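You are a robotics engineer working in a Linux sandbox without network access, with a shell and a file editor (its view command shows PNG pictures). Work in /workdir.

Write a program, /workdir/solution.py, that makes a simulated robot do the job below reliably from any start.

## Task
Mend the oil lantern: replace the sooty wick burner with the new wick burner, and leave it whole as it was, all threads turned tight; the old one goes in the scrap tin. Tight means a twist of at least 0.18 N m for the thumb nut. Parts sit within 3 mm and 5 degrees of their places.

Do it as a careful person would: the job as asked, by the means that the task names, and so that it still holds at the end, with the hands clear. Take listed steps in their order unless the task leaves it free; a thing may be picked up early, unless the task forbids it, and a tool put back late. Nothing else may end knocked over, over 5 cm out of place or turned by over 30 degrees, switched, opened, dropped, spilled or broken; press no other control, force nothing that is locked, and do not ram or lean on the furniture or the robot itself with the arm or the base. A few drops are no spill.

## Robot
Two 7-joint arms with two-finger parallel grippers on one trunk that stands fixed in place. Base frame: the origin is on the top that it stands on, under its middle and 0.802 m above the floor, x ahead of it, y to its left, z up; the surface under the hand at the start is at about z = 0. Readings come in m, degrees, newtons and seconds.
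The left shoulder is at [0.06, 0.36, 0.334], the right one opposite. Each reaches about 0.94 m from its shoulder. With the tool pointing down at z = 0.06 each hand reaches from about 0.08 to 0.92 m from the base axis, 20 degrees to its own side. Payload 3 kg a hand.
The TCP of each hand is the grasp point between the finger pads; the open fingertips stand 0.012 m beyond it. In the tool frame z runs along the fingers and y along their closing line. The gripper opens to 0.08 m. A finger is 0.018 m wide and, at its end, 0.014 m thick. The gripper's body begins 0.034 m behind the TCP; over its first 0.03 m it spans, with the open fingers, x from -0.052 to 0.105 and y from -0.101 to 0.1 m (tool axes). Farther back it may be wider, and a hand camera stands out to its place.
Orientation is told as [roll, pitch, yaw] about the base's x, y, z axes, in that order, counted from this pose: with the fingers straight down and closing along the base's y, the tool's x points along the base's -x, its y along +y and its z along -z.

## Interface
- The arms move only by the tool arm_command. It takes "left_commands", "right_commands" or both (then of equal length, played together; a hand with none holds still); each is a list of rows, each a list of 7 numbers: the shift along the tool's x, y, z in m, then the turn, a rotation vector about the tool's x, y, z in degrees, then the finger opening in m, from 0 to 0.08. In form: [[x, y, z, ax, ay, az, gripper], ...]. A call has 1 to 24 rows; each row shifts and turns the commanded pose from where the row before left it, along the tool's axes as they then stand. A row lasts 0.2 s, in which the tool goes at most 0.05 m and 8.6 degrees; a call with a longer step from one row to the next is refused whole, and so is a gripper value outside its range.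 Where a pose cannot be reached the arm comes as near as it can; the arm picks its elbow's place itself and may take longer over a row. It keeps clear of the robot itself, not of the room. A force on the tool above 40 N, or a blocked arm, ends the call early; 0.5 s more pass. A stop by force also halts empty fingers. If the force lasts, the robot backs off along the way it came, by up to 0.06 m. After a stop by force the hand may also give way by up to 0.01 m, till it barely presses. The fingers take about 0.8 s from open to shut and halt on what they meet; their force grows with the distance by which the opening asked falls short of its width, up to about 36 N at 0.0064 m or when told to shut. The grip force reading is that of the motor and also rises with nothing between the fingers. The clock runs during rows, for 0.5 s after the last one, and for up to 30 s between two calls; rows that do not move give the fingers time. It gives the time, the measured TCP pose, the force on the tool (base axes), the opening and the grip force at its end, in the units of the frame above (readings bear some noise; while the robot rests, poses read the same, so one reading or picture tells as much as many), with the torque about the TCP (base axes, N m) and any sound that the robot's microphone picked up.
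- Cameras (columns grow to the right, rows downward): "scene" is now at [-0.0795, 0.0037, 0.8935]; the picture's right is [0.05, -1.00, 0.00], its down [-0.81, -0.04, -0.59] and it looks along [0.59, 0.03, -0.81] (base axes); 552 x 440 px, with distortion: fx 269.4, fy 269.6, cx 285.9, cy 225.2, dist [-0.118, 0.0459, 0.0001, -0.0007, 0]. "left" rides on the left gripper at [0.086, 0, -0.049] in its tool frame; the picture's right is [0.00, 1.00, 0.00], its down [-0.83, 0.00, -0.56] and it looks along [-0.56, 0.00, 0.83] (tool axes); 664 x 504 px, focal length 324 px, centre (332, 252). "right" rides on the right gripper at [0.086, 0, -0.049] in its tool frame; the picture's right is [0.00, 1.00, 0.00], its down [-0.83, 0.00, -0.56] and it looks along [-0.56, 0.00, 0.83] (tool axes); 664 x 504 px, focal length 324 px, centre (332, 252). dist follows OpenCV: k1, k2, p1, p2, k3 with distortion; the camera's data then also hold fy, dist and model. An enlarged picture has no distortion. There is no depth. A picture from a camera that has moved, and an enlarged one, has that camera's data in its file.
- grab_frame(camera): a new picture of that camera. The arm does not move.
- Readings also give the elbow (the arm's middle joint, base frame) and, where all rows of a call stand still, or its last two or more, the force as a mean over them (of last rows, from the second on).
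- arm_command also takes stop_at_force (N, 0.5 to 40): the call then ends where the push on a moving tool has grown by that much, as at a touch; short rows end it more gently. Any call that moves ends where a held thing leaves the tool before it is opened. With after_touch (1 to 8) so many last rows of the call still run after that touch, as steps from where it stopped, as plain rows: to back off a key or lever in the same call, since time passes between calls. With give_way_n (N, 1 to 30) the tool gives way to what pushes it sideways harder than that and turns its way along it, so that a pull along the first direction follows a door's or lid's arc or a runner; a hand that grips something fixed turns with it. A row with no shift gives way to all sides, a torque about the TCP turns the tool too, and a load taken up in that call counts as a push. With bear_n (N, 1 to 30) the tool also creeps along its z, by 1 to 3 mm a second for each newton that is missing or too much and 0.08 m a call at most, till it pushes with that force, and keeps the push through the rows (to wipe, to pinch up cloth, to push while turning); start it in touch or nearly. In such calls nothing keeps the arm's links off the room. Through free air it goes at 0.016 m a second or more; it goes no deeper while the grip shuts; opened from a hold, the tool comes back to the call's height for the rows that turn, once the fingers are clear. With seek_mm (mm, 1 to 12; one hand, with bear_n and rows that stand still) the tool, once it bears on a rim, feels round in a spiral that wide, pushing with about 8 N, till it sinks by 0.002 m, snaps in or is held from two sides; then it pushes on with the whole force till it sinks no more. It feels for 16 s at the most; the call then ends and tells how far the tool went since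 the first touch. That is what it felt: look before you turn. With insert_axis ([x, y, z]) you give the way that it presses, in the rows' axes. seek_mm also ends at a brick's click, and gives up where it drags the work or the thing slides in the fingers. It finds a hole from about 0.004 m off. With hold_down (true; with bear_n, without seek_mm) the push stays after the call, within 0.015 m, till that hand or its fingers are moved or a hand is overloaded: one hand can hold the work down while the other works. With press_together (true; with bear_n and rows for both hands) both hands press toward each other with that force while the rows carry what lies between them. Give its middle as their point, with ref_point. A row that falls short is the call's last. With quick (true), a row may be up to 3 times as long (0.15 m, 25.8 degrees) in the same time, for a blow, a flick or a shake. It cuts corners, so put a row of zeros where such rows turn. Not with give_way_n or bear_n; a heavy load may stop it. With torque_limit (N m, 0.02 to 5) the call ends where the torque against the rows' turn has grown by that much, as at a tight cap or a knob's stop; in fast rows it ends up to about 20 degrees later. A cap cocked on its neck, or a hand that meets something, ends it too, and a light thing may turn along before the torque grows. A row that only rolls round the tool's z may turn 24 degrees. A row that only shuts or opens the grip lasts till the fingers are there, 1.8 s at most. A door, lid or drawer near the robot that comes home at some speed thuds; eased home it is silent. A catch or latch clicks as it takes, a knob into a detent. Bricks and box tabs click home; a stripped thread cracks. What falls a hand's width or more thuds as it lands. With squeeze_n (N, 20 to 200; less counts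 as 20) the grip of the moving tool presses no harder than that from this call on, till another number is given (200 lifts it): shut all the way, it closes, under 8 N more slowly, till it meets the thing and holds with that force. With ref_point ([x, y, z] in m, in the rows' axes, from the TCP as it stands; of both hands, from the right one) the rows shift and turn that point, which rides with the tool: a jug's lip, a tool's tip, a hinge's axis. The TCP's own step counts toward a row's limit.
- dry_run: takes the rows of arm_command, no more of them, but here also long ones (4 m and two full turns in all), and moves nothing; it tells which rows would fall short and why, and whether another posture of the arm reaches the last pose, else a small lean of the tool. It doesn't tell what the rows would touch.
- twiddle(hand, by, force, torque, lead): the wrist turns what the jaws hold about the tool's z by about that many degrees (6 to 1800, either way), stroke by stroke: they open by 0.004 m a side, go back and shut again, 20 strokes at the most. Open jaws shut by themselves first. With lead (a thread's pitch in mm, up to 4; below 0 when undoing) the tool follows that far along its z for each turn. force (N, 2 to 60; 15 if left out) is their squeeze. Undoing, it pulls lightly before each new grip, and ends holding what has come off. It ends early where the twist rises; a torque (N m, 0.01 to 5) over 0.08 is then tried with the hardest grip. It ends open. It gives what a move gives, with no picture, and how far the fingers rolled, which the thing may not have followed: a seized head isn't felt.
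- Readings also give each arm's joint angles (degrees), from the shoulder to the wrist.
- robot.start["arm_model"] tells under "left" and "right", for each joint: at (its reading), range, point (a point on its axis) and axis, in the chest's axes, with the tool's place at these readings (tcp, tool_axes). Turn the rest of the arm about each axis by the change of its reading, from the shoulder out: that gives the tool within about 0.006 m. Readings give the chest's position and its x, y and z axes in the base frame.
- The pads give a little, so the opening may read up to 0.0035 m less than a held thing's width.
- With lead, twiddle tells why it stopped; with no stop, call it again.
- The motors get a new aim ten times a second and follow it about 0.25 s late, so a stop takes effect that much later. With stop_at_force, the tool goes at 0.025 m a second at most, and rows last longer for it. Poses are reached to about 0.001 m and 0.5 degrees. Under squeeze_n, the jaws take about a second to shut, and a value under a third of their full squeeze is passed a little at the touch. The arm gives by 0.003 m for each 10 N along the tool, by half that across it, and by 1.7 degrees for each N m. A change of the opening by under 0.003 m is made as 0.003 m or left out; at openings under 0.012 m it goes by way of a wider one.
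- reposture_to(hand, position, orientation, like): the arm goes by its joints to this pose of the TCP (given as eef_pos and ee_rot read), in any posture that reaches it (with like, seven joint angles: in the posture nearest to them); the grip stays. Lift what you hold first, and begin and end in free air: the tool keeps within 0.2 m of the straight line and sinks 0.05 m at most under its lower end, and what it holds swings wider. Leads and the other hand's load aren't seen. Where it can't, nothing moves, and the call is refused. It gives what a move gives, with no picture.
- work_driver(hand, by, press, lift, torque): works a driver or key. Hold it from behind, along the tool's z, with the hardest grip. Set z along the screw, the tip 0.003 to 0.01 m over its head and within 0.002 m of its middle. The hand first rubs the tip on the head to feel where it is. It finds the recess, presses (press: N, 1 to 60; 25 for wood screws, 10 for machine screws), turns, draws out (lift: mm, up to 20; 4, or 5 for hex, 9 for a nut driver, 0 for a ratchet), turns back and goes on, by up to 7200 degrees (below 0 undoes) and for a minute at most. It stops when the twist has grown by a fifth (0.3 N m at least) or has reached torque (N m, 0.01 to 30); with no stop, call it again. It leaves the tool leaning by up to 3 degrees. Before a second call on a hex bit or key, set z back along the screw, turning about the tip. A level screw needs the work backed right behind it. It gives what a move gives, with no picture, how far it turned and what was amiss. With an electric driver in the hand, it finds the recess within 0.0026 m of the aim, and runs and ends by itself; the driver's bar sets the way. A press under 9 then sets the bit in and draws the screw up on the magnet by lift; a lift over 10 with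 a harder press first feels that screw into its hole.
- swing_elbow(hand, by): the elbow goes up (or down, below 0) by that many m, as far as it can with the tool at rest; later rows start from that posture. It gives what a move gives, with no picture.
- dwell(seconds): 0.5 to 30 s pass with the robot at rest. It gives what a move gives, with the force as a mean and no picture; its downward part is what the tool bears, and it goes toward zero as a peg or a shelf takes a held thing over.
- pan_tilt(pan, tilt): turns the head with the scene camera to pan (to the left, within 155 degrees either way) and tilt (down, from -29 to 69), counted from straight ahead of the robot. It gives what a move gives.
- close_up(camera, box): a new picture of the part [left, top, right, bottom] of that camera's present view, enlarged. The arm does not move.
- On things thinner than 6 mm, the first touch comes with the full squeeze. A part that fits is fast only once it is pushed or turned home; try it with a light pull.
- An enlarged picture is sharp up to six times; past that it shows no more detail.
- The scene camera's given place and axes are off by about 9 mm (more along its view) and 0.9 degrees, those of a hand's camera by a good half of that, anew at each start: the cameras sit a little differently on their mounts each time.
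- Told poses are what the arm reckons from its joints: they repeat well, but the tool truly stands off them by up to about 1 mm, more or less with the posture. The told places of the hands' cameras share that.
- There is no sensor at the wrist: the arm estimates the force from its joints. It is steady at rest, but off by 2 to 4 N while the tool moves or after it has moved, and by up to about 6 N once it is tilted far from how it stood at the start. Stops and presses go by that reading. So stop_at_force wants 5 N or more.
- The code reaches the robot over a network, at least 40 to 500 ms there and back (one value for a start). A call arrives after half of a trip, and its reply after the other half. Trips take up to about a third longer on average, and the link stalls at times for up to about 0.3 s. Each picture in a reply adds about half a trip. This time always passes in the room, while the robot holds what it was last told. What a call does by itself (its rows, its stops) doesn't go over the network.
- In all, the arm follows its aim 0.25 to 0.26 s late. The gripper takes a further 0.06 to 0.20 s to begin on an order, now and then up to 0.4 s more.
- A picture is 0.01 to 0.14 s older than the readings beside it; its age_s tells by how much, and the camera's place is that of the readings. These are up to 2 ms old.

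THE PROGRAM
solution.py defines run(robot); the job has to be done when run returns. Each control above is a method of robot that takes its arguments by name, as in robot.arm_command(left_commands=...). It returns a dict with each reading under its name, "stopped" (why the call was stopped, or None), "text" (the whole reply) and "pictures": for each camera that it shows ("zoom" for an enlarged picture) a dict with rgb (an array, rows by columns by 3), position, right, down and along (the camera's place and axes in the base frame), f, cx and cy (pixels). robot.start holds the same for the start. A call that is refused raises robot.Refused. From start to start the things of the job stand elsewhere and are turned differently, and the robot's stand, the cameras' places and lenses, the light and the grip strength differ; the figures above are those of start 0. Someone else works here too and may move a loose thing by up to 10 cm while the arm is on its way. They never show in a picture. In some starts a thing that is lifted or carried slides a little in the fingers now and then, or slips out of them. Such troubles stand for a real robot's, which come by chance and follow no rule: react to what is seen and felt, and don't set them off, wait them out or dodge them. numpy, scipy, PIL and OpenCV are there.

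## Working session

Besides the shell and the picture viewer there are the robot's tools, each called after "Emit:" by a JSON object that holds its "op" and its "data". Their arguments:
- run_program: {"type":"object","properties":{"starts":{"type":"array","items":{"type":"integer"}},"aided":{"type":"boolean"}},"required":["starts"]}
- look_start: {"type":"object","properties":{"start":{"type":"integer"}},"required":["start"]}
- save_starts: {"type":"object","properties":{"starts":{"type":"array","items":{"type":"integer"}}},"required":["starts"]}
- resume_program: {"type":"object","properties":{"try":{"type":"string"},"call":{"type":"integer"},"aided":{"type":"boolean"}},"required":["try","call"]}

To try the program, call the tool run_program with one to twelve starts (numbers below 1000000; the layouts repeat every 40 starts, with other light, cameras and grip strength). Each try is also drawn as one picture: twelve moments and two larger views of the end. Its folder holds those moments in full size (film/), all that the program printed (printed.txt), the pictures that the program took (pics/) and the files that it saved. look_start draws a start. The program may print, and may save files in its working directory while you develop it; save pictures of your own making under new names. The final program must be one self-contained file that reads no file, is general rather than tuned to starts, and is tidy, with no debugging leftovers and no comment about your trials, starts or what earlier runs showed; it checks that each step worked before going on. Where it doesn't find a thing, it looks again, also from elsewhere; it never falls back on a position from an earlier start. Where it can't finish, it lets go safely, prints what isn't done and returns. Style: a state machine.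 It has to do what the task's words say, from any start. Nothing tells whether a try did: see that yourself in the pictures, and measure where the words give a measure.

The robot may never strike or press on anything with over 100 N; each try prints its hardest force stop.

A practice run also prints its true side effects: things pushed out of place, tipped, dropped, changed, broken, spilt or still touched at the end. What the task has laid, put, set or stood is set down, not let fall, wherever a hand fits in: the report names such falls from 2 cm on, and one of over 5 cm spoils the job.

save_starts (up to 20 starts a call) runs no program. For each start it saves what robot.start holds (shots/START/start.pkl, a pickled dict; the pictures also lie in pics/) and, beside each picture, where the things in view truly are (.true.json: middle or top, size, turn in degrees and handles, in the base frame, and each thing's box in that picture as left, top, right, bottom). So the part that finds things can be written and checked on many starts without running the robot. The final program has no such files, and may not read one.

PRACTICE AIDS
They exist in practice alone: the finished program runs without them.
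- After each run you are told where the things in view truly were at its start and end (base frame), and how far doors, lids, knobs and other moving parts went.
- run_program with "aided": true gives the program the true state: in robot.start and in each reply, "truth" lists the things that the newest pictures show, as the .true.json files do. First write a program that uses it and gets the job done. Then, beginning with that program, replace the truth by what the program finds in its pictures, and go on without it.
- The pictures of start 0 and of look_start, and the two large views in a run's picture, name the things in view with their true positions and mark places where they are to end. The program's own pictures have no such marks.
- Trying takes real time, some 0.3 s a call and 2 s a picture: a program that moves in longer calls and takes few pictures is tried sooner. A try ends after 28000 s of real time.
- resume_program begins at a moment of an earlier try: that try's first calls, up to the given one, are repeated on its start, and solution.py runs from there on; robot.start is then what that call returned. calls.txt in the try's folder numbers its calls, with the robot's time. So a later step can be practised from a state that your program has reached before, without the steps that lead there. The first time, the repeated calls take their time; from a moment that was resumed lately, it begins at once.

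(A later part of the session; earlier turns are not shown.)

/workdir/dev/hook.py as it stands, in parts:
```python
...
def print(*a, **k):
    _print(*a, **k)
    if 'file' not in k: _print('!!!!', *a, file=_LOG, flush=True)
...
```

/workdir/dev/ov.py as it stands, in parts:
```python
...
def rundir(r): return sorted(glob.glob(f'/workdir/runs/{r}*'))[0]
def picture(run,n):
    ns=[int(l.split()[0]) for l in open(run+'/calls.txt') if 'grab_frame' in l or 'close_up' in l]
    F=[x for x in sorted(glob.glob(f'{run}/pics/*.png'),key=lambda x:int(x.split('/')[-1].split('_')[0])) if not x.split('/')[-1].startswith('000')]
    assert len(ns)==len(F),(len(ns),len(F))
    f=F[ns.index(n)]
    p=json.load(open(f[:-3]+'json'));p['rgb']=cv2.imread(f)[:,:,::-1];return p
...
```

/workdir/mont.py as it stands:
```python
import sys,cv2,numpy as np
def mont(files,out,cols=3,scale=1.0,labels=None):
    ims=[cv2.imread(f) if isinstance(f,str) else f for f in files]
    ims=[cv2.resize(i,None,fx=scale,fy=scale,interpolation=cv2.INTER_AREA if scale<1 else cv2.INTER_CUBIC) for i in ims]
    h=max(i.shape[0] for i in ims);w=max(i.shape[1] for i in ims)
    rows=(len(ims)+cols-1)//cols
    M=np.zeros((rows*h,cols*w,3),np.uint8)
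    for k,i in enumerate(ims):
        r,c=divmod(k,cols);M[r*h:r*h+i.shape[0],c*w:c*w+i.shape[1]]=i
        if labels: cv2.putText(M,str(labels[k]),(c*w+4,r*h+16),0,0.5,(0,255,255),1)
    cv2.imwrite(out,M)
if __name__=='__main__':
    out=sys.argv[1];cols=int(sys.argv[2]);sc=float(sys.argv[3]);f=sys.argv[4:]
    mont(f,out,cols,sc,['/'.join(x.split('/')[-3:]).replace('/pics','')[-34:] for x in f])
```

Emit:
{"op": "run_program", "data": {"starts": [1199,2400,3601,4802,6003,7204,8405,9606,10807,12008,13209,14410]}}

```text
start 1199: the program ran to its end; ended at 1405 s after 736 calls; force stops 0; side effects: none; picture: runs/055_start1199/film.png
truly, at the start (base frame, m): lantern base middle [0.71, -0.132, 0.088], turned 81.0 degrees; new wick burner middle [0.581, -0.143, 0.033], turned -165.0 degrees; glass chimney middle [0.71, -0.132, 0.1], turned 81.0 degrees; lantern hood middle [0.71, -0.132, 0.17], turned 81.0 degrees; thumb nut middle [0.701, -0.183, 0.163], turned 81.0 degrees; thumb nut middle [0.718, -0.081, 0.163], turned 81.0 degrees; sooty wick burner middle [0.71, -0.132, 0.073], turned 81.0 degrees; scrap tin top [0.655, 0.182, 0.014], turned 90.0 degrees; scrap tin middle [0.655, 0.182, 0.025], turned 90.0 degrees; grey work board middle [0.638, -0.148, 0.01], turned 90.0 degrees; tea towel middle [0.302, -0.529, 0.023], its own corners [[0.409, -0.539, 0.003], [0.346, -0.436, 0.004], [0.346, -0.5, 0.061], [0.174, -0.684, 0.008]], 23% lying open
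truly, at the end (base frame, m): lantern base middle [0.706, -0.131, 0.088], turned 82.0 degrees; new wick burner middle [0.705, -0.131, 0.073], turned -117.0 degrees; glass chimney middle [0.705, -0.131, 0.1], turned 81.0 degrees; lantern hood middle [0.705, -0.131, 0.17], turned 82.0 degrees; thumb nut middle [0.698, -0.183, 0.163], turned 133.0 degrees; thumb nut middle [0.713, -0.08, 0.163], turned 93.0 degrees; sooty wick burner middle [0.662, 0.188, 0.037], turned 38.0 degrees; scrap tin top [0.655, 0.182, 0.014], turned 90.0 degrees; lantern leaflet middle [0.311, -0.084, 0.133], turned 90.0 degrees
The lantern is mended.

start 2400: the program ran to its end; ended at 1222 s after 753 calls; force stops 0; side effects: none; picture: runs/055_start2400/film.png
truly, at the start (base frame, m): lantern base middle [0.559, -0.218, 0.088], turned 117.0 degrees; new wick burner middle [0.59, -0.05, 0.033], turned -142.0 degrees; glass chimney middle [0.559, -0.218, 0.1], turned 117.0 degrees; lantern hood middle [0.559, -0.218, 0.17], turned 117.0 degrees; thumb nut middle [0.583, -0.264, 0.163], turned 117.0 degrees; thumb nut middle [0.535, -0.172, 0.163], turned 117.0 degrees; sooty wick burner middle [0.559, -0.218, 0.073], turned 117.0 degrees; scrap tin top [0.647, 0.228, 0.014], turned 90.0 degrees; scrap tin middle [0.647, 0.228, 0.025], turned 90.0 degrees
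truly, at the end (base frame, m): lantern base middle [0.557, -0.214, 0.088], turned 108.0 degrees; new wick burner middle [0.557, -0.214, 0.073], turned 171.0 degrees; glass chimney middle [0.557, -0.215, 0.1], turned 108.0 degrees; lantern hood middle [0.557, -0.214, 0.17], turned 109.0 degrees; thumb nut middle [0.573, -0.264, 0.163], turned 171.0 degrees; thumb nut middle [0.54, -0.165, 0.163], turned -49.0 degrees; sooty wick burner middle [0.654, 0.236, 0.037], turned 146.0 degrees; scrap tin top [0.647, 0.229, 0.014], turned 90.0 degrees; lantern leaflet middle [0.286, -0.114, 0.133], turned 102.0 degrees
The lantern is mended.

start 3601: the program ran to its end; ended at 1186 s after 691 calls; force stops 0; side effects: none; picture: runs/055_start3601/film.png
truly, at the start (base frame, m): lantern base middle [0.691, -0.18, 0.088], turned 62.0 degrees; new wick burner middle [0.713, -0.441, 0.033], turned 78.0 degrees; glass chimney middle [0.691, -0.18, 0.1], turned 62.0 degrees; lantern hood middle [0.691, -0.18, 0.17], turned 62.0 degrees; thumb nut middle [0.667, -0.226, 0.163], turned 62.0 degrees; thumb nut middle [0.716, -0.134, 0.163], turned 62.0 degrees; sooty wick burner middle [0.691, -0.18, 0.073], turned 62.0 degrees; scrap tin top [0.657, 0.163, 0.014], turned 89.0 degrees; scrap tin middle [0.657, 0.163, 0.025], turned 89.0 degrees; lantern leaflet middle [0.301, -0.24, 0.133], turned 98.0 degrees
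truly, at the end (base frame, m): lantern base middle [0.691, -0.174, 0.088], turned 61.0 degrees; new wick burner middle [0.691, -0.175, 0.073], turned 151.0 degrees; glass chimney middle [0.691, -0.174, 0.1], turned 60.0 degrees; lantern hood middle [0.691, -0.174, 0.17], turned 61.0 degrees; thumb nut middle [0.665, -0.219, 0.163], turned -58.0 degrees; thumb nut middle [0.717, -0.129, 0.163], turned -61.0 degrees; sooty wick burner middle [0.662, 0.167, 0.037], turned 35.0 degrees; scrap tin top [0.657, 0.164, 0.014], turned 89.0 degrees; lantern leaflet middle [0.301, -0.24, 0.133], turned 98.0 degrees
The lantern is mended.

start 4802: the program ran to its end; ended at 1508 s after 797 calls; force stops 0; side effects: none; picture: runs/055_start4802/film.png
truly, at the start (base frame, m): lantern base middle [0.734, -0.133, 0.088], turned 72.0 degrees; new wick burner middle [0.595, -0.326, 0.033], turned 41.0 degrees; glass chimney middle [0.734, -0.133, 0.1], turned 72.0 degrees; lantern hood middle [0.734, -0.133, 0.17], turned 72.0 degrees; thumb nut middle [0.718, -0.182, 0.163], turned 72.0 degrees; thumb nut middle [0.75, -0.083, 0.163], turned 72.0 degrees; sooty wick burner middle [0.734, -0.133, 0.073], turned 72.0 degrees; scrap tin top [0.655, 0.21, 0.014], turned 90.0 degrees; lantern leaflet middle [0.334, -0.122, 0.133], turned 88.0 degrees; scrap tin middle [0.655, 0.21, 0.025], turned 90.0 degrees
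truly, at the end (base frame, m): lantern base middle [0.732, -0.129, 0.088], turned 75.0 degrees; new wick burner middle [0.732, -0.128, 0.073], turned 48.0 degrees; glass chimney middle [0.733, -0.128, 0.1], turned 69.0 degrees; lantern hood middle [0.733, -0.129, 0.17], turned 75.0 degrees; thumb nut middle [0.719, -0.179, 0.163], turned -45.0 degrees; thumb nut middle [0.746, -0.078, 0.163], turned 134.0 degrees; sooty wick burner middle [0.663, 0.218, 0.037], turned 45.0 degrees; scrap tin top [0.655, 0.21, 0.014], turned 90.0 degrees; lantern leaflet middle [0.334, -0.122, 0.133], turned 88.0 degrees
APPROACH: the new burner does not stand where it should
PICK_UP: the chimney slipped out of the fingers
PICK_UP: the first thumb nut slipped out of the fingers
The lantern is mended.

start 6003: the program ran to its end; ended at 1282 s after 710 calls; force stops 0; side effects: none; picture: runs/055_start6003/film.png
truly, at the start (base frame, m): lantern base middle [0.676, -0.103, 0.088], turned 74.0 degrees; new wick burner middle [0.756, -0.332, 0.033], turned 176.0 degrees; glass chimney middle [0.676, -0.103, 0.1], turned 74.0 degrees; lantern hood middle [0.676, -0.103, 0.17], turned 74.0 degrees; thumb nut middle [0.661, -0.153, 0.163], turned 74.0 degrees; thumb nut middle [0.69, -0.053, 0.163], turned 74.0 degrees; sooty wick burner middle [0.676, -0.103, 0.073], turned 74.0 degrees; scrap tin top [0.647, 0.211, 0.014], turned 91.0 degrees; lantern leaflet middle [0.299, -0.169, 0.133], turned 92.0 degrees; scrap tin middle [0.647, 0.211, 0.025], turned 91.0 degrees; grey work board middle [0.635, -0.119, 0.01], turned 91.0 degrees; tea towel middle [0.302, -0.529, 0.023], its own corners [[0.409, -0.539, 0.003], [0.346, -0.436, 0.004], [0.346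, -0.5, 0.061], [0.174, -0.684, 0.008]], 23% lying open
truly, at the end (base frame, m): lantern base middle [0.676, -0.104, 0.088], turned 67.0 degrees; new wick burner middle [0.677, -0.104, 0.073], turned -124.0 degrees; glass chimney middle [0.677, -0.103, 0.1], turned 66.0 degrees; lantern hood middle [0.677, -0.103, 0.17], turned 67.0 degrees; thumb nut middle [0.656, -0.152, 0.163], turned -48.0 degrees; thumb nut middle [0.696, -0.056, 0.163], turned 133.0 degrees; sooty wick burner middle [0.654, 0.217, 0.037], turned 37.0 degrees; scrap tin top [0.647, 0.211, 0.014], turned 91.0 degrees; lantern leaflet middle [0.299, -0.169, 0.133], turned 92.0 degrees
The lantern is mended.

start 7204: the program ran to its end; ended at 1245 s after 690 calls; force stops 0; side effects: none; picture: runs/055_start7204/film.png
truly, at the start (base frame, m): lantern base middle [0.553, -0.078, 0.088], turned 109.0 degrees; new wick burner middle [0.712, -0.188, 0.033], turned 153.0 degrees; glass chimney middle [0.553, -0.078, 0.1], turned 109.0 degrees; lantern hood middle [0.553, -0.078, 0.17], turned 109.0 degrees; thumb nut middle [0.57, -0.128, 0.163], turned 109.0 degrees; thumb nut middle [0.536, -0.029, 0.163], turned 109.0 degrees; sooty wick burner middle [0.553, -0.078, 0.073], turned 109.0 degrees; scrap tin top [0.597, 0.16, 0.014], turned 90.0 degrees; scrap tin middle [0.597, 0.16, 0.025], turned 90.0 degrees; grey work board middle [0.583, -0.17, 0.01], turned 90.0 degrees; lantern leaflet middle [0.25, -0.123, 0.133], turned 82.0 degrees
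truly, at the end (base frame, m): lantern base middle [0.551, -0.075, 0.088], turned 115.0 degrees; new wick burner middle [0.551, -0.075, 0.073], turned -113.0 degrees; glass chimney middle [0.551, -0.075, 0.1], turned 95.0 degrees; lantern hood middle [0.55, -0.076, 0.17], turned 115.0 degrees; thumb nut middle [0.573, -0.122, 0.163], turned -161.0 degrees; thumb nut middle [0.529, -0.028, 0.163], turned 125.0 degrees; sooty wick burner middle [0.598, 0.161, 0.037], turned 35.0 degrees; scrap tin top [0.597, 0.16, 0.014], turned 90.0 degrees; lantern leaflet middle [0.25, -0.123, 0.133], turned 82.0 degrees
APPROACH: the chimney does not stand where it should
The lantern is mended.

start 8405: the program ran to its end; ended at 1250 s after 709 calls; force stops 0; side effects: none; picture: runs/055_start8405/film.png
truly, at the start (base frame, m): lantern base middle [0.559, -0.052, 0.088], turned 107.0 degrees; new wick burner middle [0.639, -0.433, 0.033], turned -135.0 degrees; glass chimney middle [0.559, -0.052, 0.1], turned 107.0 degrees; lantern hood middle [0.559, -0.052, 0.17], turned 107.0 degrees; thumb nut middle [0.575, -0.101, 0.163], turned 107.0 degrees; thumb nut middle [0.543, -0.002, 0.163], turned 107.0 degrees; sooty wick burner middle [0.559, -0.052, 0.073], turned 107.0 degrees; scrap tin top [0.607, 0.178, 0.014], turned 90.0 degrees; grey work board middle [0.59, -0.152, 0.01], turned 90.0 degrees; scrap tin middle [0.607, 0.178, 0.025], turned 90.0 degrees; lantern leaflet middle [0.269, -0.105, 0.133], turned 87.0 degrees
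truly, at the end (base frame, m): lantern base middle [0.557, -0.036, 0.088], turned 110.0 degrees; new wick burner middle [0.557, -0.037, 0.073], turned -13.0 degrees; glass chimney middle [0.557, -0.037, 0.1], turned 109.0 degrees; lantern hood middle [0.558, -0.037, 0.17], turned 110.0 degrees; thumb nut middle [0.575, -0.085, 0.163], turned -8.0 degrees; thumb nut middle [0.54, 0.012, 0.163], turned -24.0 degrees; sooty wick burner middle [0.609, 0.179, 0.037], turned 34.0 degrees; scrap tin top [0.608, 0.178, 0.014], turned 90.0 degrees; lantern leaflet middle [0.269, -0.105, 0.133], turned 87.0 degrees
PICK_UP: the fingers did not close on the second thumb nut
The lantern is mended.

start 9606: the program ran to its end; ended at 1398 s after 822 calls; force stops 0; side effects: none; picture: runs/055_start9606/film.png
truly, at the start (base frame, m): lantern base middle [0.647, -0.085, 0.088], turned 82.0 degrees; new wick burner middle [0.505, -0.101, 0.033], turned 61.0 degrees; glass chimney middle [0.647, -0.085, 0.1], turned 82.0 degrees; lantern hood middle [0.647, -0.085, 0.17], turned 82.0 degrees; thumb nut middle [0.64, -0.137, 0.163], turned 82.0 degrees; thumb nut middle [0.655, -0.034, 0.163], turned 82.0 degrees; sooty wick burner middle [0.647, -0.085, 0.073], turned 82.0 degrees; scrap tin top [0.6, 0.229, 0.014], turned 90.0 degrees; scrap tin middle [0.6, 0.229, 0.025], turned 90.0 degrees
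truly, at the end (base frame, m): lantern base middle [0.649, -0.088, 0.088], turned 80.0 degrees; new wick burner middle [0.649, -0.088, 0.073], turned 85.0 degrees; glass chimney middle [0.649, -0.088, 0.1], turned 80.0 degrees; lantern hood middle [0.648, -0.089, 0.17], turned 80.0 degrees; thumb nut middle [0.64, -0.14, 0.163], turned -17.0 degrees; thumb nut middle [0.658, -0.037, 0.163], turned 56.0 degrees; sooty wick burner middle [0.604, 0.235, 0.037], turned 35.0 degrees; scrap tin top [0.6, 0.229, 0.014], turned 90.0 degrees
PARK: the first thumb nut slipped out of the fingers
UNSCREW: the second thumb nut slipped out of the fingers
PARK: the second thumb nut slipped out of the fingers
The lantern is mended.

start 10807: the program ran to its end; ended at 1385 s after 709 calls; force stops 0; side effects: none; picture: runs/055_start10807/film.png
truly, at the start (base frame, m): lantern base middle [0.627, -0.085, 0.088], turned 48.0 degrees; new wick burner middle [0.733, -0.407, 0.033], turned 168.0 degrees; glass chimney middle [0.627, -0.085, 0.1], turned 48.0 degrees; lantern hood middle [0.627, -0.085, 0.17], turned 48.0 degrees; thumb nut middle [0.592, -0.124, 0.163], turned 48.0 degrees; thumb nut middle [0.661, -0.046, 0.163], turned 48.0 degrees; sooty wick burner middle [0.627, -0.085, 0.073], turned 48.0 degrees; scrap tin top [0.655, 0.21, 0.014], turned 90.0 degrees; scrap tin middle [0.655, 0.21, 0.025], turned 90.0 degrees; grey work board middle [0.64, -0.12, 0.01], turned 90.0 degrees
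truly, at the end (base frame, m): lantern base middle [0.629, -0.083, 0.088], turned 47.0 degrees; new wick burner middle [0.629, -0.083, 0.073], turned -160.0 degrees; glass chimney middle [0.629, -0.082, 0.1], turned 47.0 degrees; lantern hood middle [0.63, -0.083, 0.17], turned 47.0 degrees; thumb nut middle [0.593, -0.121, 0.163], turned -70.0 degrees; thumb nut middle [0.664, -0.045, 0.163], turned 112.0 degrees; sooty wick burner middle [0.661, 0.215, 0.037], turned 37.0 degrees; scrap tin top [0.655, 0.21, 0.014], turned 90.0 degrees; lantern leaflet middle [0.298, -0.086, 0.133], turned 78.0 degrees
APPROACH: the new burner does not stand where it should
The lantern is mended.

start 12008: the program ran to its end; ended at 1084 s after 398 calls; force stops 0; side effects: none; picture: runs/055_start12008/film.png
truly, at the start (base frame, m): lantern base middle [0.588, -0.051, 0.088], turned 82.0 degrees; new wick burner middle [0.684, -0.234, 0.033], turned -71.0 degrees; glass chimney middle [0.588, -0.051, 0.1], turned 82.0 degrees; lantern hood middle [0.588, -0.051, 0.17], turned 82.0 degrees; thumb nut middle [0.58, -0.102, 0.163], turned 82.0 degrees; thumb nut middle [0.596, 0.001, 0.163], turned 82.0 degrees; sooty wick burner middle [0.588, -0.051, 0.073], turned 82.0 degrees; scrap tin top [0.647, 0.159, 0.014], turned 90.0 degrees; grey work board middle [0.631, -0.171, 0.01], turned 90.0 degrees; scrap tin middle [0.647, 0.159, 0.025], turned 90.0 degrees; lantern leaflet middle [0.281, -0.119, 0.133], turned 99.0 degrees
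truly, at the end (base frame, m): lantern base middle [0.583, -0.046, 0.088], turned 85.0 degrees; new wick burner middle [0.683, -0.234, 0.033], turned -71.0 degrees; glass chimney middle [0.536, -0.281, 0.06], turned 43.0 degrees; lantern hood middle [0.586, -0.431, 0.029], turned 82.0 degrees; thumb nut middle [0.736, -0.172, 0.018], turned -88.0 degrees; thumb nut middle [0.756, -0.252, 0.018], turned 74.0 degrees; sooty wick burner middle [0.581, -0.021, 0.074], turned 160.0 degrees; scrap tin top [0.647, 0.159, 0.014], turned 90.0 degrees; lantern leaflet middle [0.281, -0.119, 0.133], turned 99.0 degrees
PARK: the first thumb nut slipped out of the fingers
TAKE_OFF: the hood slipped out of the fingers
TAKE_OFF: the sooty burner slipped out of the fingers
SHOVE: there is no room to get at the sooty burner
SHOVE: there is no room to get at the sooty burner
SHOVE: there is no room to get at the sooty burner
SHOVE: there is no room to get at the sooty burner
SHOVE: there is no room to get at the sooty burner
SHOVE: there is no room to get at the sooty burner
SHOVE: there is no room to get at the sooty burner
SHOVE: there is no room to get at the sooty burner
SHOVE: there is no room to get at the sooty burner
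SHOVE: there is no room to get at the sooty burner
SHOVE: there is no room to get at the sooty burner
SHOVE: there is no room to get at the sooty burner
SHOVE: there is no room to get at the sooty burner
SHOVE: there is no room to get at the sooty burner
SHOVE: there is no room to get at the sooty burner
SHOVE: there is no room to get at the sooty burner
Not done: scrap the sooty burner.
Not done: fit the new burner.
Not done: fit the chimney.
Not done: fit the hood.
Not done: fit the first thumb nut.
Not done: fit the second thumb nut.

start 13209: the program ran to its end; ended at 1246 s after 701 calls; force stops 0; side effects: none; picture: runs/055_start13209/film.png
truly, at the start (base frame, m): lantern base middle [0.701, -0.233, 0.088], turned 60.0 degrees; new wick burner middle [0.657, -0.05, 0.033], turned -124.0 degrees; glass chimney middle [0.701, -0.233, 0.1], turned 60.0 degrees; lantern hood middle [0.701, -0.233, 0.17], turned 60.0 degrees; thumb nut middle [0.675, -0.278, 0.163], turned 60.0 degrees; thumb nut middle [0.726, -0.188, 0.163], turned 60.0 degrees; sooty wick burner middle [0.701, -0.233, 0.073], turned 60.0 degrees; scrap tin top [0.655, 0.16, 0.014], turned 90.0 degrees; lantern leaflet middle [0.323, -0.164, 0.133], turned 87.0 degrees; scrap tin middle [0.655, 0.16, 0.025], turned 90.0 degrees
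truly, at the end (base frame, m): lantern base middle [0.699, -0.225, 0.088], turned 63.0 degrees; new wick burner middle [0.699, -0.225, 0.073], turned -124.0 degrees; glass chimney middle [0.699, -0.224, 0.1], turned 62.0 degrees; lantern hood middle [0.699, -0.225, 0.17], turned 63.0 degrees; thumb nut middle [0.675, -0.271, 0.163], turned -55.0 degrees; thumb nut middle [0.722, -0.179, 0.163], turned -72.0 degrees; sooty wick burner middle [0.659, 0.166, 0.037], turned 35.0 degrees; scrap tin top [0.655, 0.16, 0.014], turned 90.0 degrees; lantern leaflet middle [0.323, -0.164, 0.133], turned 87.0 degrees
The lantern is mended.

start 14410: the program ran to its end; ended at 1268 s after 714 calls; force stops 0; side effects: none; picture: runs/055_start14410/film.png
truly, at the start (base frame, m): lantern base middle [0.581, -0.033, 0.088], turned 104.0 degrees; new wick burner middle [0.587, -0.3, 0.033], turned -140.0 degrees; glass chimney middle [0.581, -0.033, 0.1], turned 104.0 degrees; lantern hood middle [0.581, -0.033, 0.17], turned 104.0 degrees; thumb nut middle [0.594, -0.083, 0.163], turned 104.0 degrees; thumb nut middle [0.569, 0.018, 0.163], turned 104.0 degrees; sooty wick burner middle [0.581, -0.033, 0.073], turned 104.0 degrees; scrap tin top [0.657, 0.195, 0.014], turned 90.0 degrees; scrap tin middle [0.657, 0.195, 0.025], turned 90.0 degrees; grey work board middle [0.641, -0.135, 0.01], turned 90.0 degrees; lantern leaflet middle [0.32, -0.11, 0.133], turned 86.0 degrees
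truly, at the end (base frame, m): lantern base middle [0.58, -0.032, 0.088], turned 100.0 degrees; new wick burner middle [0.58, -0.033, 0.073], turned -71.0 degrees; glass chimney middle [0.58, -0.032, 0.1], turned 99.0 degrees; lantern hood middle [0.579, -0.033, 0.17], turned 100.0 degrees; thumb nut middle [0.589, -0.084, 0.163], turned 144.0 degrees; thumb nut middle [0.571, 0.019, 0.163], turned -118.0 degrees; sooty wick burner middle [0.665, 0.199, 0.037], turned 48.0 degrees; scrap tin top [0.657, 0.195, 0.014], turned 90.0 degrees; lantern leaflet middle [0.32, -0.11, 0.133], turned 86.0 degrees
The lantern is mended.
```

```bash
cd /workdir; cmp solution.py dev/core.py && echo same; grep -n "grab_frame" runs/055_start12008/calls.txt | tail -56 | head -12 | cut -c1-100; cd dev; python3 - <<'E'
from ov import *
run=rundir('055_start12008')
ns=[int(l.split()[0]) for l in open(run+'/calls.txt') if 'grab_frame' in l]
print(ns[-54:-44])
mont([cv2.resize(picture(run,n)['rgb'][80:480,130:530,::-1].copy(),None,fx=1.1,fy=1.1) for n in ns[-4:-1]],'/workdir/v/m1.png',3,1.0)
E
```

```text
same
237:237 454.5 s grab_frame
239:239 459.4 s grab_frame
241:241 464.1 s grab_frame
245:245 486.5 s grab_frame
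257:257 517.3 s grab_frame
261:261 526.6 s grab_frame
272:272 558.2 s grab_frame
276:276 566.6 s grab_frame
285:285 590.1 s grab_frame
287:287 594.9 s grab_frame
289:289 599.7 s grab_frame
292:292 623.9 s grab_frame
[241, 245, 257, 261, 272, 276, 285, 287, 289, 292]
```

View /workdir/v/m1.png

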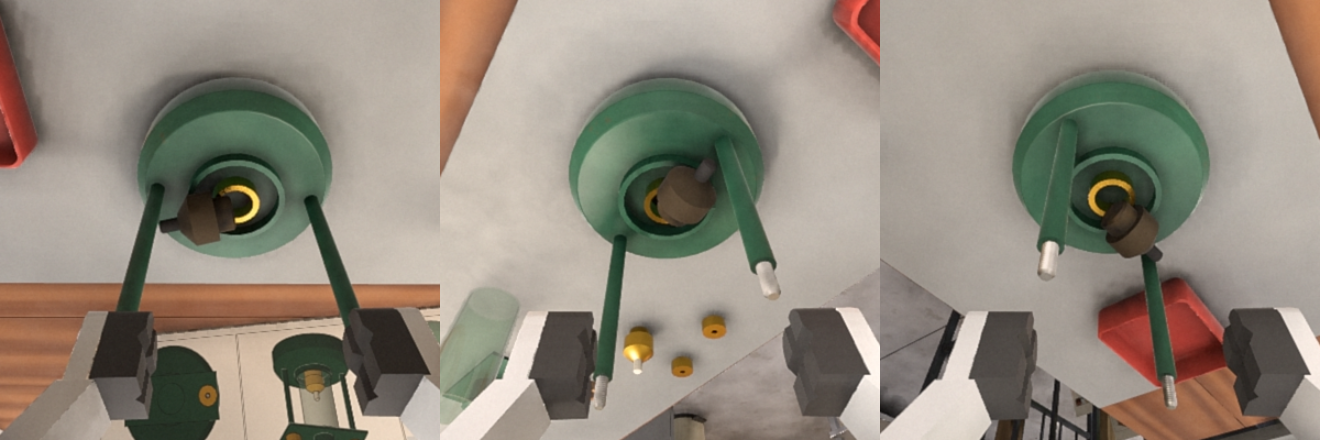

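```bash
cd /workdir; cmp solution.py dev/core.py && cmp dev/core.py dev/core_055.py && echo same; wc -l solution.py; sed -n 1,420p solution.py
```

```text
same
1623 solution.py
"""Mend the oil lantern: take it apart, swap its wick burner, and put it together again.

The right arm does the work and its hand camera guides it: things are found by fitting the outlines
of their known shapes to the pictures. Lengths are in metres and angles in degrees. A pose is a 4 x 4
matrix; that of a thing lies at the middle of its foot, that of the hand is upright while the fingers
point down, with x the way the camera looks and y along the closing line.
"""
from collections import Counter, namedtuple
from contextlib import suppress
from enum import Enum, auto
from functools import lru_cache
from itertools import product
from typing import NamedTuple

import cv2
import numpy as np
from numpy.linalg import inv, norm
from scipy.ndimage import gaussian_filter1d
from scipy.spatial import ConvexHull
from scipy.spatial.transform import Rotation


class Setback(Exception):
    """A step did not work, so the task in hand has to be taken up afresh."""


# ---------------------------------------------------------------------------------------- geometry

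def rigid(shift=(0, 0, 0), turn=(0, 0, 0)):
    pose = np.eye(4)
    pose[:3, :3] = Rotation.from_rotvec(turn, degrees=True).as_matrix()
    pose[:3, 3] = shift
    return pose


def stance(position, yaw=0.0, pitch=0.0, roll=0.0):
    pose = rigid(position)
    pose[:3, :3] = Rotation.from_euler("xyz", (roll, pitch, yaw), degrees=True).as_matrix()
    return pose


def angles(pose):
    """Yaw, pitch and roll, with the yaw counted along the wrist's range of travel."""
    roll, pitch, yaw = Rotation.from_matrix(pose[:3, :3]).as_euler("xyz", degrees=True)
    return np.array([(yaw + 125) % 360 - 125, pitch, roll])


def coordinates(pose):
    return np.r_[pose[:3, 3], angles(pose)]


def yaw_of(pose):
    return angles(pose)[0]


def tilt_of(pose):
    return np.degrees(np.arccos(np.clip(pose[2, 2], -1, 1)))


def heading_of(vector):
    return np.degrees(np.arctan2(vector[1], vector[0]))


def turn_between(first, second):
    """The lesser turn from the one yaw to the other."""
    return (second - first + 180) % 360 - 180


def raised(pose, height):
    return rigid((0, 0, height)) @ pose


def carry(pose, points):
    return np.asarray(points) @ pose[:3, :3].T + pose[:3, 3]


def unit(angle):
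    return np.stack([np.cos(np.radians(angle)), np.sin(np.radians(angle))], -1)


def ticks(reach, step):
    return np.arange(-round(reach / step), round(reach / step) + 1) * step


def lattice(xs, ys, zs=(0.0,)):
    return np.stack(np.meshgrid(xs, ys, zs), -1).reshape(-1, 3)


# ------------------------------------------------------------------------------------------ shapes
# A shape is a list of convex parts. A part's cue names what sets it off from its surroundings
# ("-" for the lack of it, None for a part that only hides others); a flat mark is not solid.
# Of an arc, only the stretch of outline counts that faces up (1) or down (-1) the shape's axis.

Part = namedtuple("Part", "points cue solid arc", defaults=(True, 0))


def lathe(cue, *profile, x=0.0, arc=0):
    ring = unit(np.arange(0, 360, 7.5))
    points = [np.c_[ring * radius + (x, 0), np.full(len(ring), z)] for radius, z in profile]
    return Part(np.vstack(points), cue, len(profile) > 1, arc)


def block(cue, half_x, half_y, low, high, rounding=0.0):
    corners = lattice((rounding - half_x, half_x - rounding), (rounding - half_y, half_y - rounding), (low, high))
    if rounding:
        corners = np.vstack([corners + (*rounding * way, 0) for way in unit(np.arange(0, 360, 30))])
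    return Part(corners, cue)


def placed(shape, pose, seen=True):
    parts = [part._replace(points=carry(pose, part.points)) for part in shape]
    return parts if seen else [Part(part.points, None) for part in parts]


def points_of(shape, pose):
    return carry(pose, np.vstack([part.points for part in shape]))


def lowest(shape, pose):
    return points_of(shape, pose)[:, 2].min()


LEVEL = 0.01  # top of the work board
DECK, RING_TOP, POST_TOP, PLATE_TOP, STUD_TOP = 0.04, 0.0483, 0.1412, 0.1452, 0.156
POST_X, BASE_RADIUS, KNOB_RADIUS = 0.052, 0.0677, 0.0195
THREAD_LENGTH = 0.006
TIN_FLOOR, TIN_RIM = 0.004, 0.03
LOWEST_GRIP = 0.017  # of the TCP over the board
TIN_HALF, BOARD_HALF = np.array([0.065, 0.05]), np.array([0.185, 0.45])

BOARD = [block("grey", *BOARD_HALF, -0.001, 0.0)]
TIN = [block("red", *TIN_HALF, 0.0, TIN_RIM, rounding=0.01)]
FRAME = [lathe("green", (BASE_RADIUS, 0.028), (0.058, DECK)), lathe("-light", (0.0283, RING_TOP))]
FRAME += [lathe("green", (0.00495, DECK), (0.00495, POST_TOP), x=x) for x in (-POST_X, POST_X)]
POSTS = lattice((-POST_X, POST_X), (0,), np.arange(STUD_TOP - 0.003, DECK, -0.005))
SOCKET = [lathe("light", (0.0151, 0.0503)), lathe("-light", (0.0112, 0.0503))]


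def stud(foot, x):
    return lathe("-green", (0.00295, foot), (0.00295, STUD_TOP - 0.001), (0.002, STUD_TOP), x=x)


def burner(body, wick):
    return [lathe(body, (0.0104, 0.0), (0.0104, 0.01)),
            lathe(body, (0.0159, 0.0101), (0.0159, 0.0257), (0.005, 0.0336)),
            lathe(wick, (0.0042, 0.0336), (0.0042, 0.0455))]


class Kind(NamedTuple):
    shape: list
    radius: float
    height: float
    grip: float  # height of the TCP over the foot
    width: float  # opening of the fingers while they hold it
    gap: float  # opening of the fingers to take it
    lead_in: float  # how far it drops from the brink of its seat
    sure: float  # least quality of a fit that counts as seeing it
    plain: float = 0.48  # the same, where it may lie any way up
    squeeze: float = 200
    askew: float = 0.4  # how far from square to its axis it can be gripped, as a sine
    rights: float = 20  # greatest tilt from which it comes upright by itself
    rests: tuple = (90, 180)  # tilts at which it stays

    @property
    def silhouette(self):
        """The shape with all of its parts showing, as they do against the bare board."""
        return [part._replace(cue=part.cue or self.shape[0].cue) for part in self.shape]


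NUT = Kind([lathe("gold", (0.0055, 0.0), (0.0055, 0.004)), lathe("gold", (0.0125, 0.004), (0.0125, 0.0152)),
            lathe("light", (0.0125, 0.0152), arc=-1),
            lathe("-light", (0.00325, 0.0152)), lathe("-light", (0.00325, 0.0))],
           radius=0.013, height=0.015, grip=0.017, width=0.0245, gap=0.036, lead_in=0.004, sure=0.4, askew=1)
HOOD = Kind([block("green", 0.06585, 0.02885, 0.0, 0.004),
             lathe(None, (0.016, 0.0041), (KNOB_RADIUS, 0.028), (KNOB_RADIUS, 0.033), (0.008, 0.038))],
            radius=0.072, height=0.039, grip=0.0275, width=0.037, gap=0.052, lead_in=0.015, sure=0.45,
            rights=45, rests=(110, 154))
CHIMNEY = Kind([lathe("glass", (0.0275, 0.0), arc=-1), lathe("-glass", (0.0245, 0.0), arc=1),
                lathe("-glass", (0.0275, 0.1), arc=-1), lathe("glass", (0.0275, 0.1), arc=1),
                lathe(None, (0.0275, 0.0), (0.0275, 0.1))._replace(solid=False)],
               radius=0.028, height=0.1, grip=0.091, width=0.055, gap=0.08, lead_in=0.009, sure=0.22,
               plain=0.23, squeeze=20)
NEW_BURNER = Kind(burner("gold", "-gold"),
                  radius=0.016, height=0.046, grip=0.0235, width=0.0305, gap=0.048, lead_in=0.01, sure=0.35, askew=0.6)
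OLD_BURNER = NEW_BURNER._replace(shape=burner("soot", "soot"), sure=0.25)


def resting(kind, place, tilt, heading):
    """The pose of a thing that rests on this place, with its top leaning toward the heading."""
    pose = stance((0, 0, 0), heading, tilt) @ rigid((0, 0, -kind.height / 2), (0, 0, 90))
    return rigid(place) @ raised(pose, -lowest(kind.shape, pose))


def grip_point(kind, pose):
    """Where the TCP goes to take a thing however it lies, with the fingertips clear of what bears it."""
    place = carry(pose, (0, 0, kind.grip))
    return np.r_[place[:2], max(place[2], lowest(kind.shape, pose) + LOWEST_GRIP)]


def right_way_up(pose, before):
    """The two ends of the chimney look alike; its top is the one that points as before, or the way it fell."""
    end_for_end = pose @ rigid((0, 0, CHIMNEY.height), (180, 0, 0))
    way = before[:3, 2] + np.r_[((pose + end_for_end) / 2 - before)[:2, 3], 0] / CHIMNEY.height * (tilt_of(before) < 45)
    upright = abs(pose[2, 2]) > 0.5
    return pose if (pose[2, 2] if upright else pose[:3, 2] @ way) > 0 else end_for_end


# ------------------------------------------------------------------------------------------ vision

LENS = (-0.086, 0, 0.049)  # in the hand's frame
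CUES = {
    "gold": lambda r, g, b, v: np.clip(np.minimum(1.5 * g - 0.5 * r - b, r - b) / v / 0.3, 0, 1),
    "green": lambda r, g, b, v: np.clip((g - np.maximum(r, b)) / v / 0.12, 0, 1),
    "red": lambda r, g, b, v: np.clip((r - 2 * g + b) / v / 0.4, 0, 1),
    "grey": lambda r, g, b, v: np.clip(1.4 - (v - 0.08 - np.minimum(np.minimum(r, g), b)) / v / 0.25, 0, 1),
    "glass": lambda r, g, b, v: np.clip((2 * g - r - b) / v / 0.07, -0.3, 3),
    "soot": lambda r, g, b, v: np.clip((0.75 - v) / 0.3, 0, 1) * np.clip(1.5 - abs(2 * g - r - b) / v / 0.15, 0, 1),
    "light": lambda r, g, b, v: np.log(v) / 0.5,
}


def sample(image, pixels):
    pixels = pixels.astype(np.float32)
    return cv2.remap(image, pixels[..., 0], pixels[..., 1], cv2.INTER_LINEAR, borderMode=cv2.BORDER_REPLICATE)


def grey_of(picture):
    """The colour that the camera gives to the grey board."""
    colours = picture["rgb"][:2 * len(picture["rgb"]) // 3].reshape(-1, 3).astype(float)
    top = colours.max(1)
    plain = (top - colours.min(1) < 0.2 * top) & (top > np.median(top)) & (top < 252)
    return np.median(colours[plain] if plain.any() else colours, 0)


class Hull:
    """The outline of a convex part in a picture."""

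    def __init__(self, pixels):
        self.order = cv2.convexHull(pixels.astype(np.float32), returnPoints=False).ravel()
        self.corners = pixels[self.order]
        sides = np.roll(self.corners, -1, 0) - self.corners
        self.lengths = norm(sides, axis=1) + 1e-9
        self.normals = sides[:, ::-1] * (1, -1) / self.lengths[:, None]

    def covers(self, pixels):
        return (pixels @ self.normals.T - (self.corners * self.normals).sum(1)).max(1) < 2

    def spread(self, points):
        """Points of the part, evenly spread along this outline, with their normals in the picture."""
        ends = np.cumsum(self.lengths)
        count = int(np.clip(ends[-1] / 4, 12, 150))
        along = (np.arange(count) + 0.5) * ends[-1] / count
        side = np.searchsorted(ends, along)
        share = ((ends[side] - along) / self.lengths[side])[:, None]
        corners = points[self.order]
        return share * corners[side] + (1 - share) * np.roll(corners, -1, 0)[side], self.normals[side]


class View:
    """A picture with its camera. Screens are the outlines of things close in front of the lens."""

    def __init__(self, picture, hand, mount, grey):
        self.hand = hand
        self.told = rigid(carry(hand, LENS))
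        axes = np.column_stack([picture[name] for name in ("right", "down", "along")])
        self.told[:3, :3] = Rotation.from_matrix(axes).as_matrix()
        self.camera = self.told @ mount
        self.focal = picture["f"]
        self.centre = np.array([picture["cx"], picture["cy"]]) - 0.5
        self.rgb = (picture["rgb"] / grey).astype(np.float32)
        self.size = np.array(self.rgb.shape[1::-1])
        self.screens = []
        self.cues = {}

    def local(self, points):
        return (points - self.camera[:3, 3]) @ self.camera[:3, :3]

    def pixels(self, points):
        local = self.local(points)
        return self.centre + self.focal * local[..., :2] / np.maximum(local[..., 2:], 0.01)

    def screen(self, points):
        self.screens.append(Hull(self.pixels(points)))

    def paint_out(self, points):
        """Paints a convex thing over with the board's grey."""
        corners = Hull(self.pixels(points)).corners.astype(np.int32)
        cv2.fillConvexPoly(self.rgb, corners, (1, 1, 1))
        cv2.polylines(self.rgb, [corners], True, (1, 1, 1), 10)
        self.cues = {}

    def shows(self, pixels):
        shown = ((pixels > 3) & (pixels < self.size - 4)).all(1)
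        for hull in self.screens:
            shown &= ~hull.covers(pixels)
        return shown

    def cue(self, name, blur=0.7):
        if (name, blur) not in self.cues:
            if name.startswith("-"):
                image = -self.cue(name[1:], blur)
            elif blur > 0.7:
                image = cv2.GaussianBlur(self.cue(name), (0, 0), blur)
            else:
                r, g, b = cv2.split(cv2.GaussianBlur(self.rgb, (0, 0), blur))
                image = CUES[name](r, g, b, np.maximum(np.maximum(r, g), b) + 0.08)
            self.cues[name, blur] = image
        return self.cues[name, blur]

    def outline(self, shape, pose):
        """Yields the cue, points and picture normals of each stretch of outline that should show."""
        hulls = [Hull(self.pixels(carry(pose, part.points))) for part in shape]
        eye_height = (inv(pose) @ self.camera)[2, 3]
        for part, hull in zip(shape, hulls):
            if part.cue is None:
                continue
            points, normals = hull.spread(part.points)
            pixels = self.pixels(carry(pose, points))
            shown = self.shows(pixels)
            if part.arc:
                way = self.pixels(carry(pose, points + (0, 0, 0.001 * part.arc))) - pixels
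                shown &= (way * normals).sum(1) > 0.35 * norm(way, axis=1)
            for other, other_hull in zip(shape, hulls):
                if other.solid and other is not part:
                    heights, z = other.points[:, 2], points[:, 2]
                    in_front = np.where(eye_height > z, heights.max() - z, z - heights.min()) > 1e-4
                    shown &= ~(other_hull.covers(pixels) & (in_front | (other.cue == part.cue)))
            if shown.any():
                yield part.cue, points[shown], normals[shown]

    def edges(self, cue, pixels, normals, span):
        """How far along each normal the best edge with that cue lies, and whether there is one."""
        steps = ticks(span + 3, 0.5)
        lines = pixels[:, None] + steps[:, None] * normals[:, None]
        level = sample(self.cue(cue), lines)
        if cue.endswith("glass"):
            slope = -gaussian_filter1d(level, 3, axis=1, order=1)
        else:
            slope = norm(gaussian_filter1d(sample(self.rgb, lines), 1.4, axis=1, order=1), axis=2)
        before, here, after, offsets = slope[:, 4:-6], slope[:, 5:-5], slope[:, 6:-4], steps[5:-5]
        fall = level[:, :-10] - level[:, 10:]
        is_edge = (here >= before) & (here > after) & (fall > 0.25)
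        score = is_edge * np.minimum(fall, 0.8) * np.sqrt(abs(here)) / (1 + (offsets / span) ** 2)
        best = np.arange(len(pixels)), score.argmax(1)
        bend = np.minimum(before[best] - 2 * here[best] + after[best], -1e-9)
        return offsets[best[1]] + 0.25 * np.clip((before[best] - after[best]) / bend, -1, 1), score[best] > 0

    def contrast(self, shape, pose, shifts, blur):
        """How well the shape stands out from the picture at each of these shifts of its pose, 0 to 1."""
        total, count = np.zeros(len(shifts)), 10
        for cue, points, normals in self.outline(shape, pose):
            pixels = self.pixels(carry(pose, points[::2]) + shifts[:, None])
            image, step = self.cue(cue, blur), 1.5 * blur * normals[::2]
            total += np.clip(2 * (sample(image, pixels - step) - sample(image, pixels + step)), 0, 1).sum(1)
            count += len(step)
        return total / count


# Slack is how far a fit may shift and turn a pose along and about its own axes.
STANDING = (0.02, 0.02, 0, 0, 0, 0)
TURNING = (0.02, 0.02, 0, 0, 0, 10)
RISING = (0.02, 0.02, 0.02, 0, 0, 0)
FREE = (0.02, 0.02, 0.02, 15, 15, 15)
FIXED = (0, 0, 0, 0, 0, 0)

Sighting = namedtuple("Sighting", "pose quality")


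def fit(views, shape, pose, slack, spans=(8, 5, 3, 2), mount_slack=FIXED):
    """Fits the shape's outline to the edges in the views; the quality is the share of it that meets one.

    With mount_slack, the place of the camera on the hand is fitted too and the views are put right.
    """
    scale = np.r_[slack, mount_slack] * np.tile(np.repeat((1, np.pi / 180), 3), 2)
    gone = np.zeros(12)
    for span in spans:
        slopes, misses, count = [np.zeros((0, 12))], [np.zeros(0)], 10
        for view in views:
            for cue, points, normals in view.outline(shape, pose):
                world = carry(pose, points)
                offsets, seen = view.edges(cue, view.pixels(world), normals, span)
                local = view.local(world)
                depth = local[:, 2:]
                pull = view.focal / depth * np.c_[normals, -(normals * local[:, :2] / depth).sum(1)]
                own = pull @ view.camera[:3, :3].T @ pose[:3, :3]
                slopes.append(np.c_[own, np.cross(points, own), -pull, -np.cross(local, pull)][seen] * scale)
                misses.append(offsets[seen])
                count += len(points)
        slopes, misses = np.vstack(slopes), np.concatenate(misses)
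        step = np.zeros(12)
        for width in (span, span / 2, span / 4, span / 4):
            weighted = slopes.T / (1 + ((misses - slopes @ step) / width) ** 2) ** 2 / span
            step = np.linalg.solve(weighted @ slopes + np.eye(12), weighted @ misses - gone)
        gone += step
        change = step * scale
        pose = pose @ rigid(change[:3], np.degrees(change[3:6]))
        for view in views:
            view.camera = view.camera @ rigid(change[6:9], np.degrees(change[9:]))
    return Sighting(pose, np.sum(abs(misses - slopes @ step) < 1.2) / count)


def locate(views, shape, guesses, shifts, slack, blur=3, tries=4, avoid=(), credible=lambda pose: True):
    """Tries every guess at every shift, except at the places to avoid, and fits from the likeliest."""
    ranked = []
    for guess in guesses:
        scores = sum(view.contrast(shape, guess, shifts, blur) for view in views)
        for place in avoid:
            scores[norm(points_of(shape, guess).mean(0) + shifts - place, axis=1) < 0.022] = 0
        ranked.append((scores.max(), rigid(shifts[scores.argmax()]) @ guess))
    ranked.sort(key=lambda entry: -entry[0])
    fits = [fit(views, shape, pose, slack, (4 * blur, 2 * blur, 4, 3, 2)) for _, pose in ranked[:tries]]
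    return max((Sighting(pose, quality * credible(pose)) for pose, quality in fits), key=lambda seen: seen.quality)


def search(views, shape, places, yaws=None, blur=3, reach=0.05):
    """Seeks an upright shape within reach of any of these places."""
    guesses = [stance(place, yaw) for place in places for yaw in ((0,) if yaws is None else yaws)]
    offsets = ticks(reach, blur / 700)
    return locate(views, shape, guesses, lattice(offsets, offsets), STANDING if yaws is None else TURNING, blur)
```

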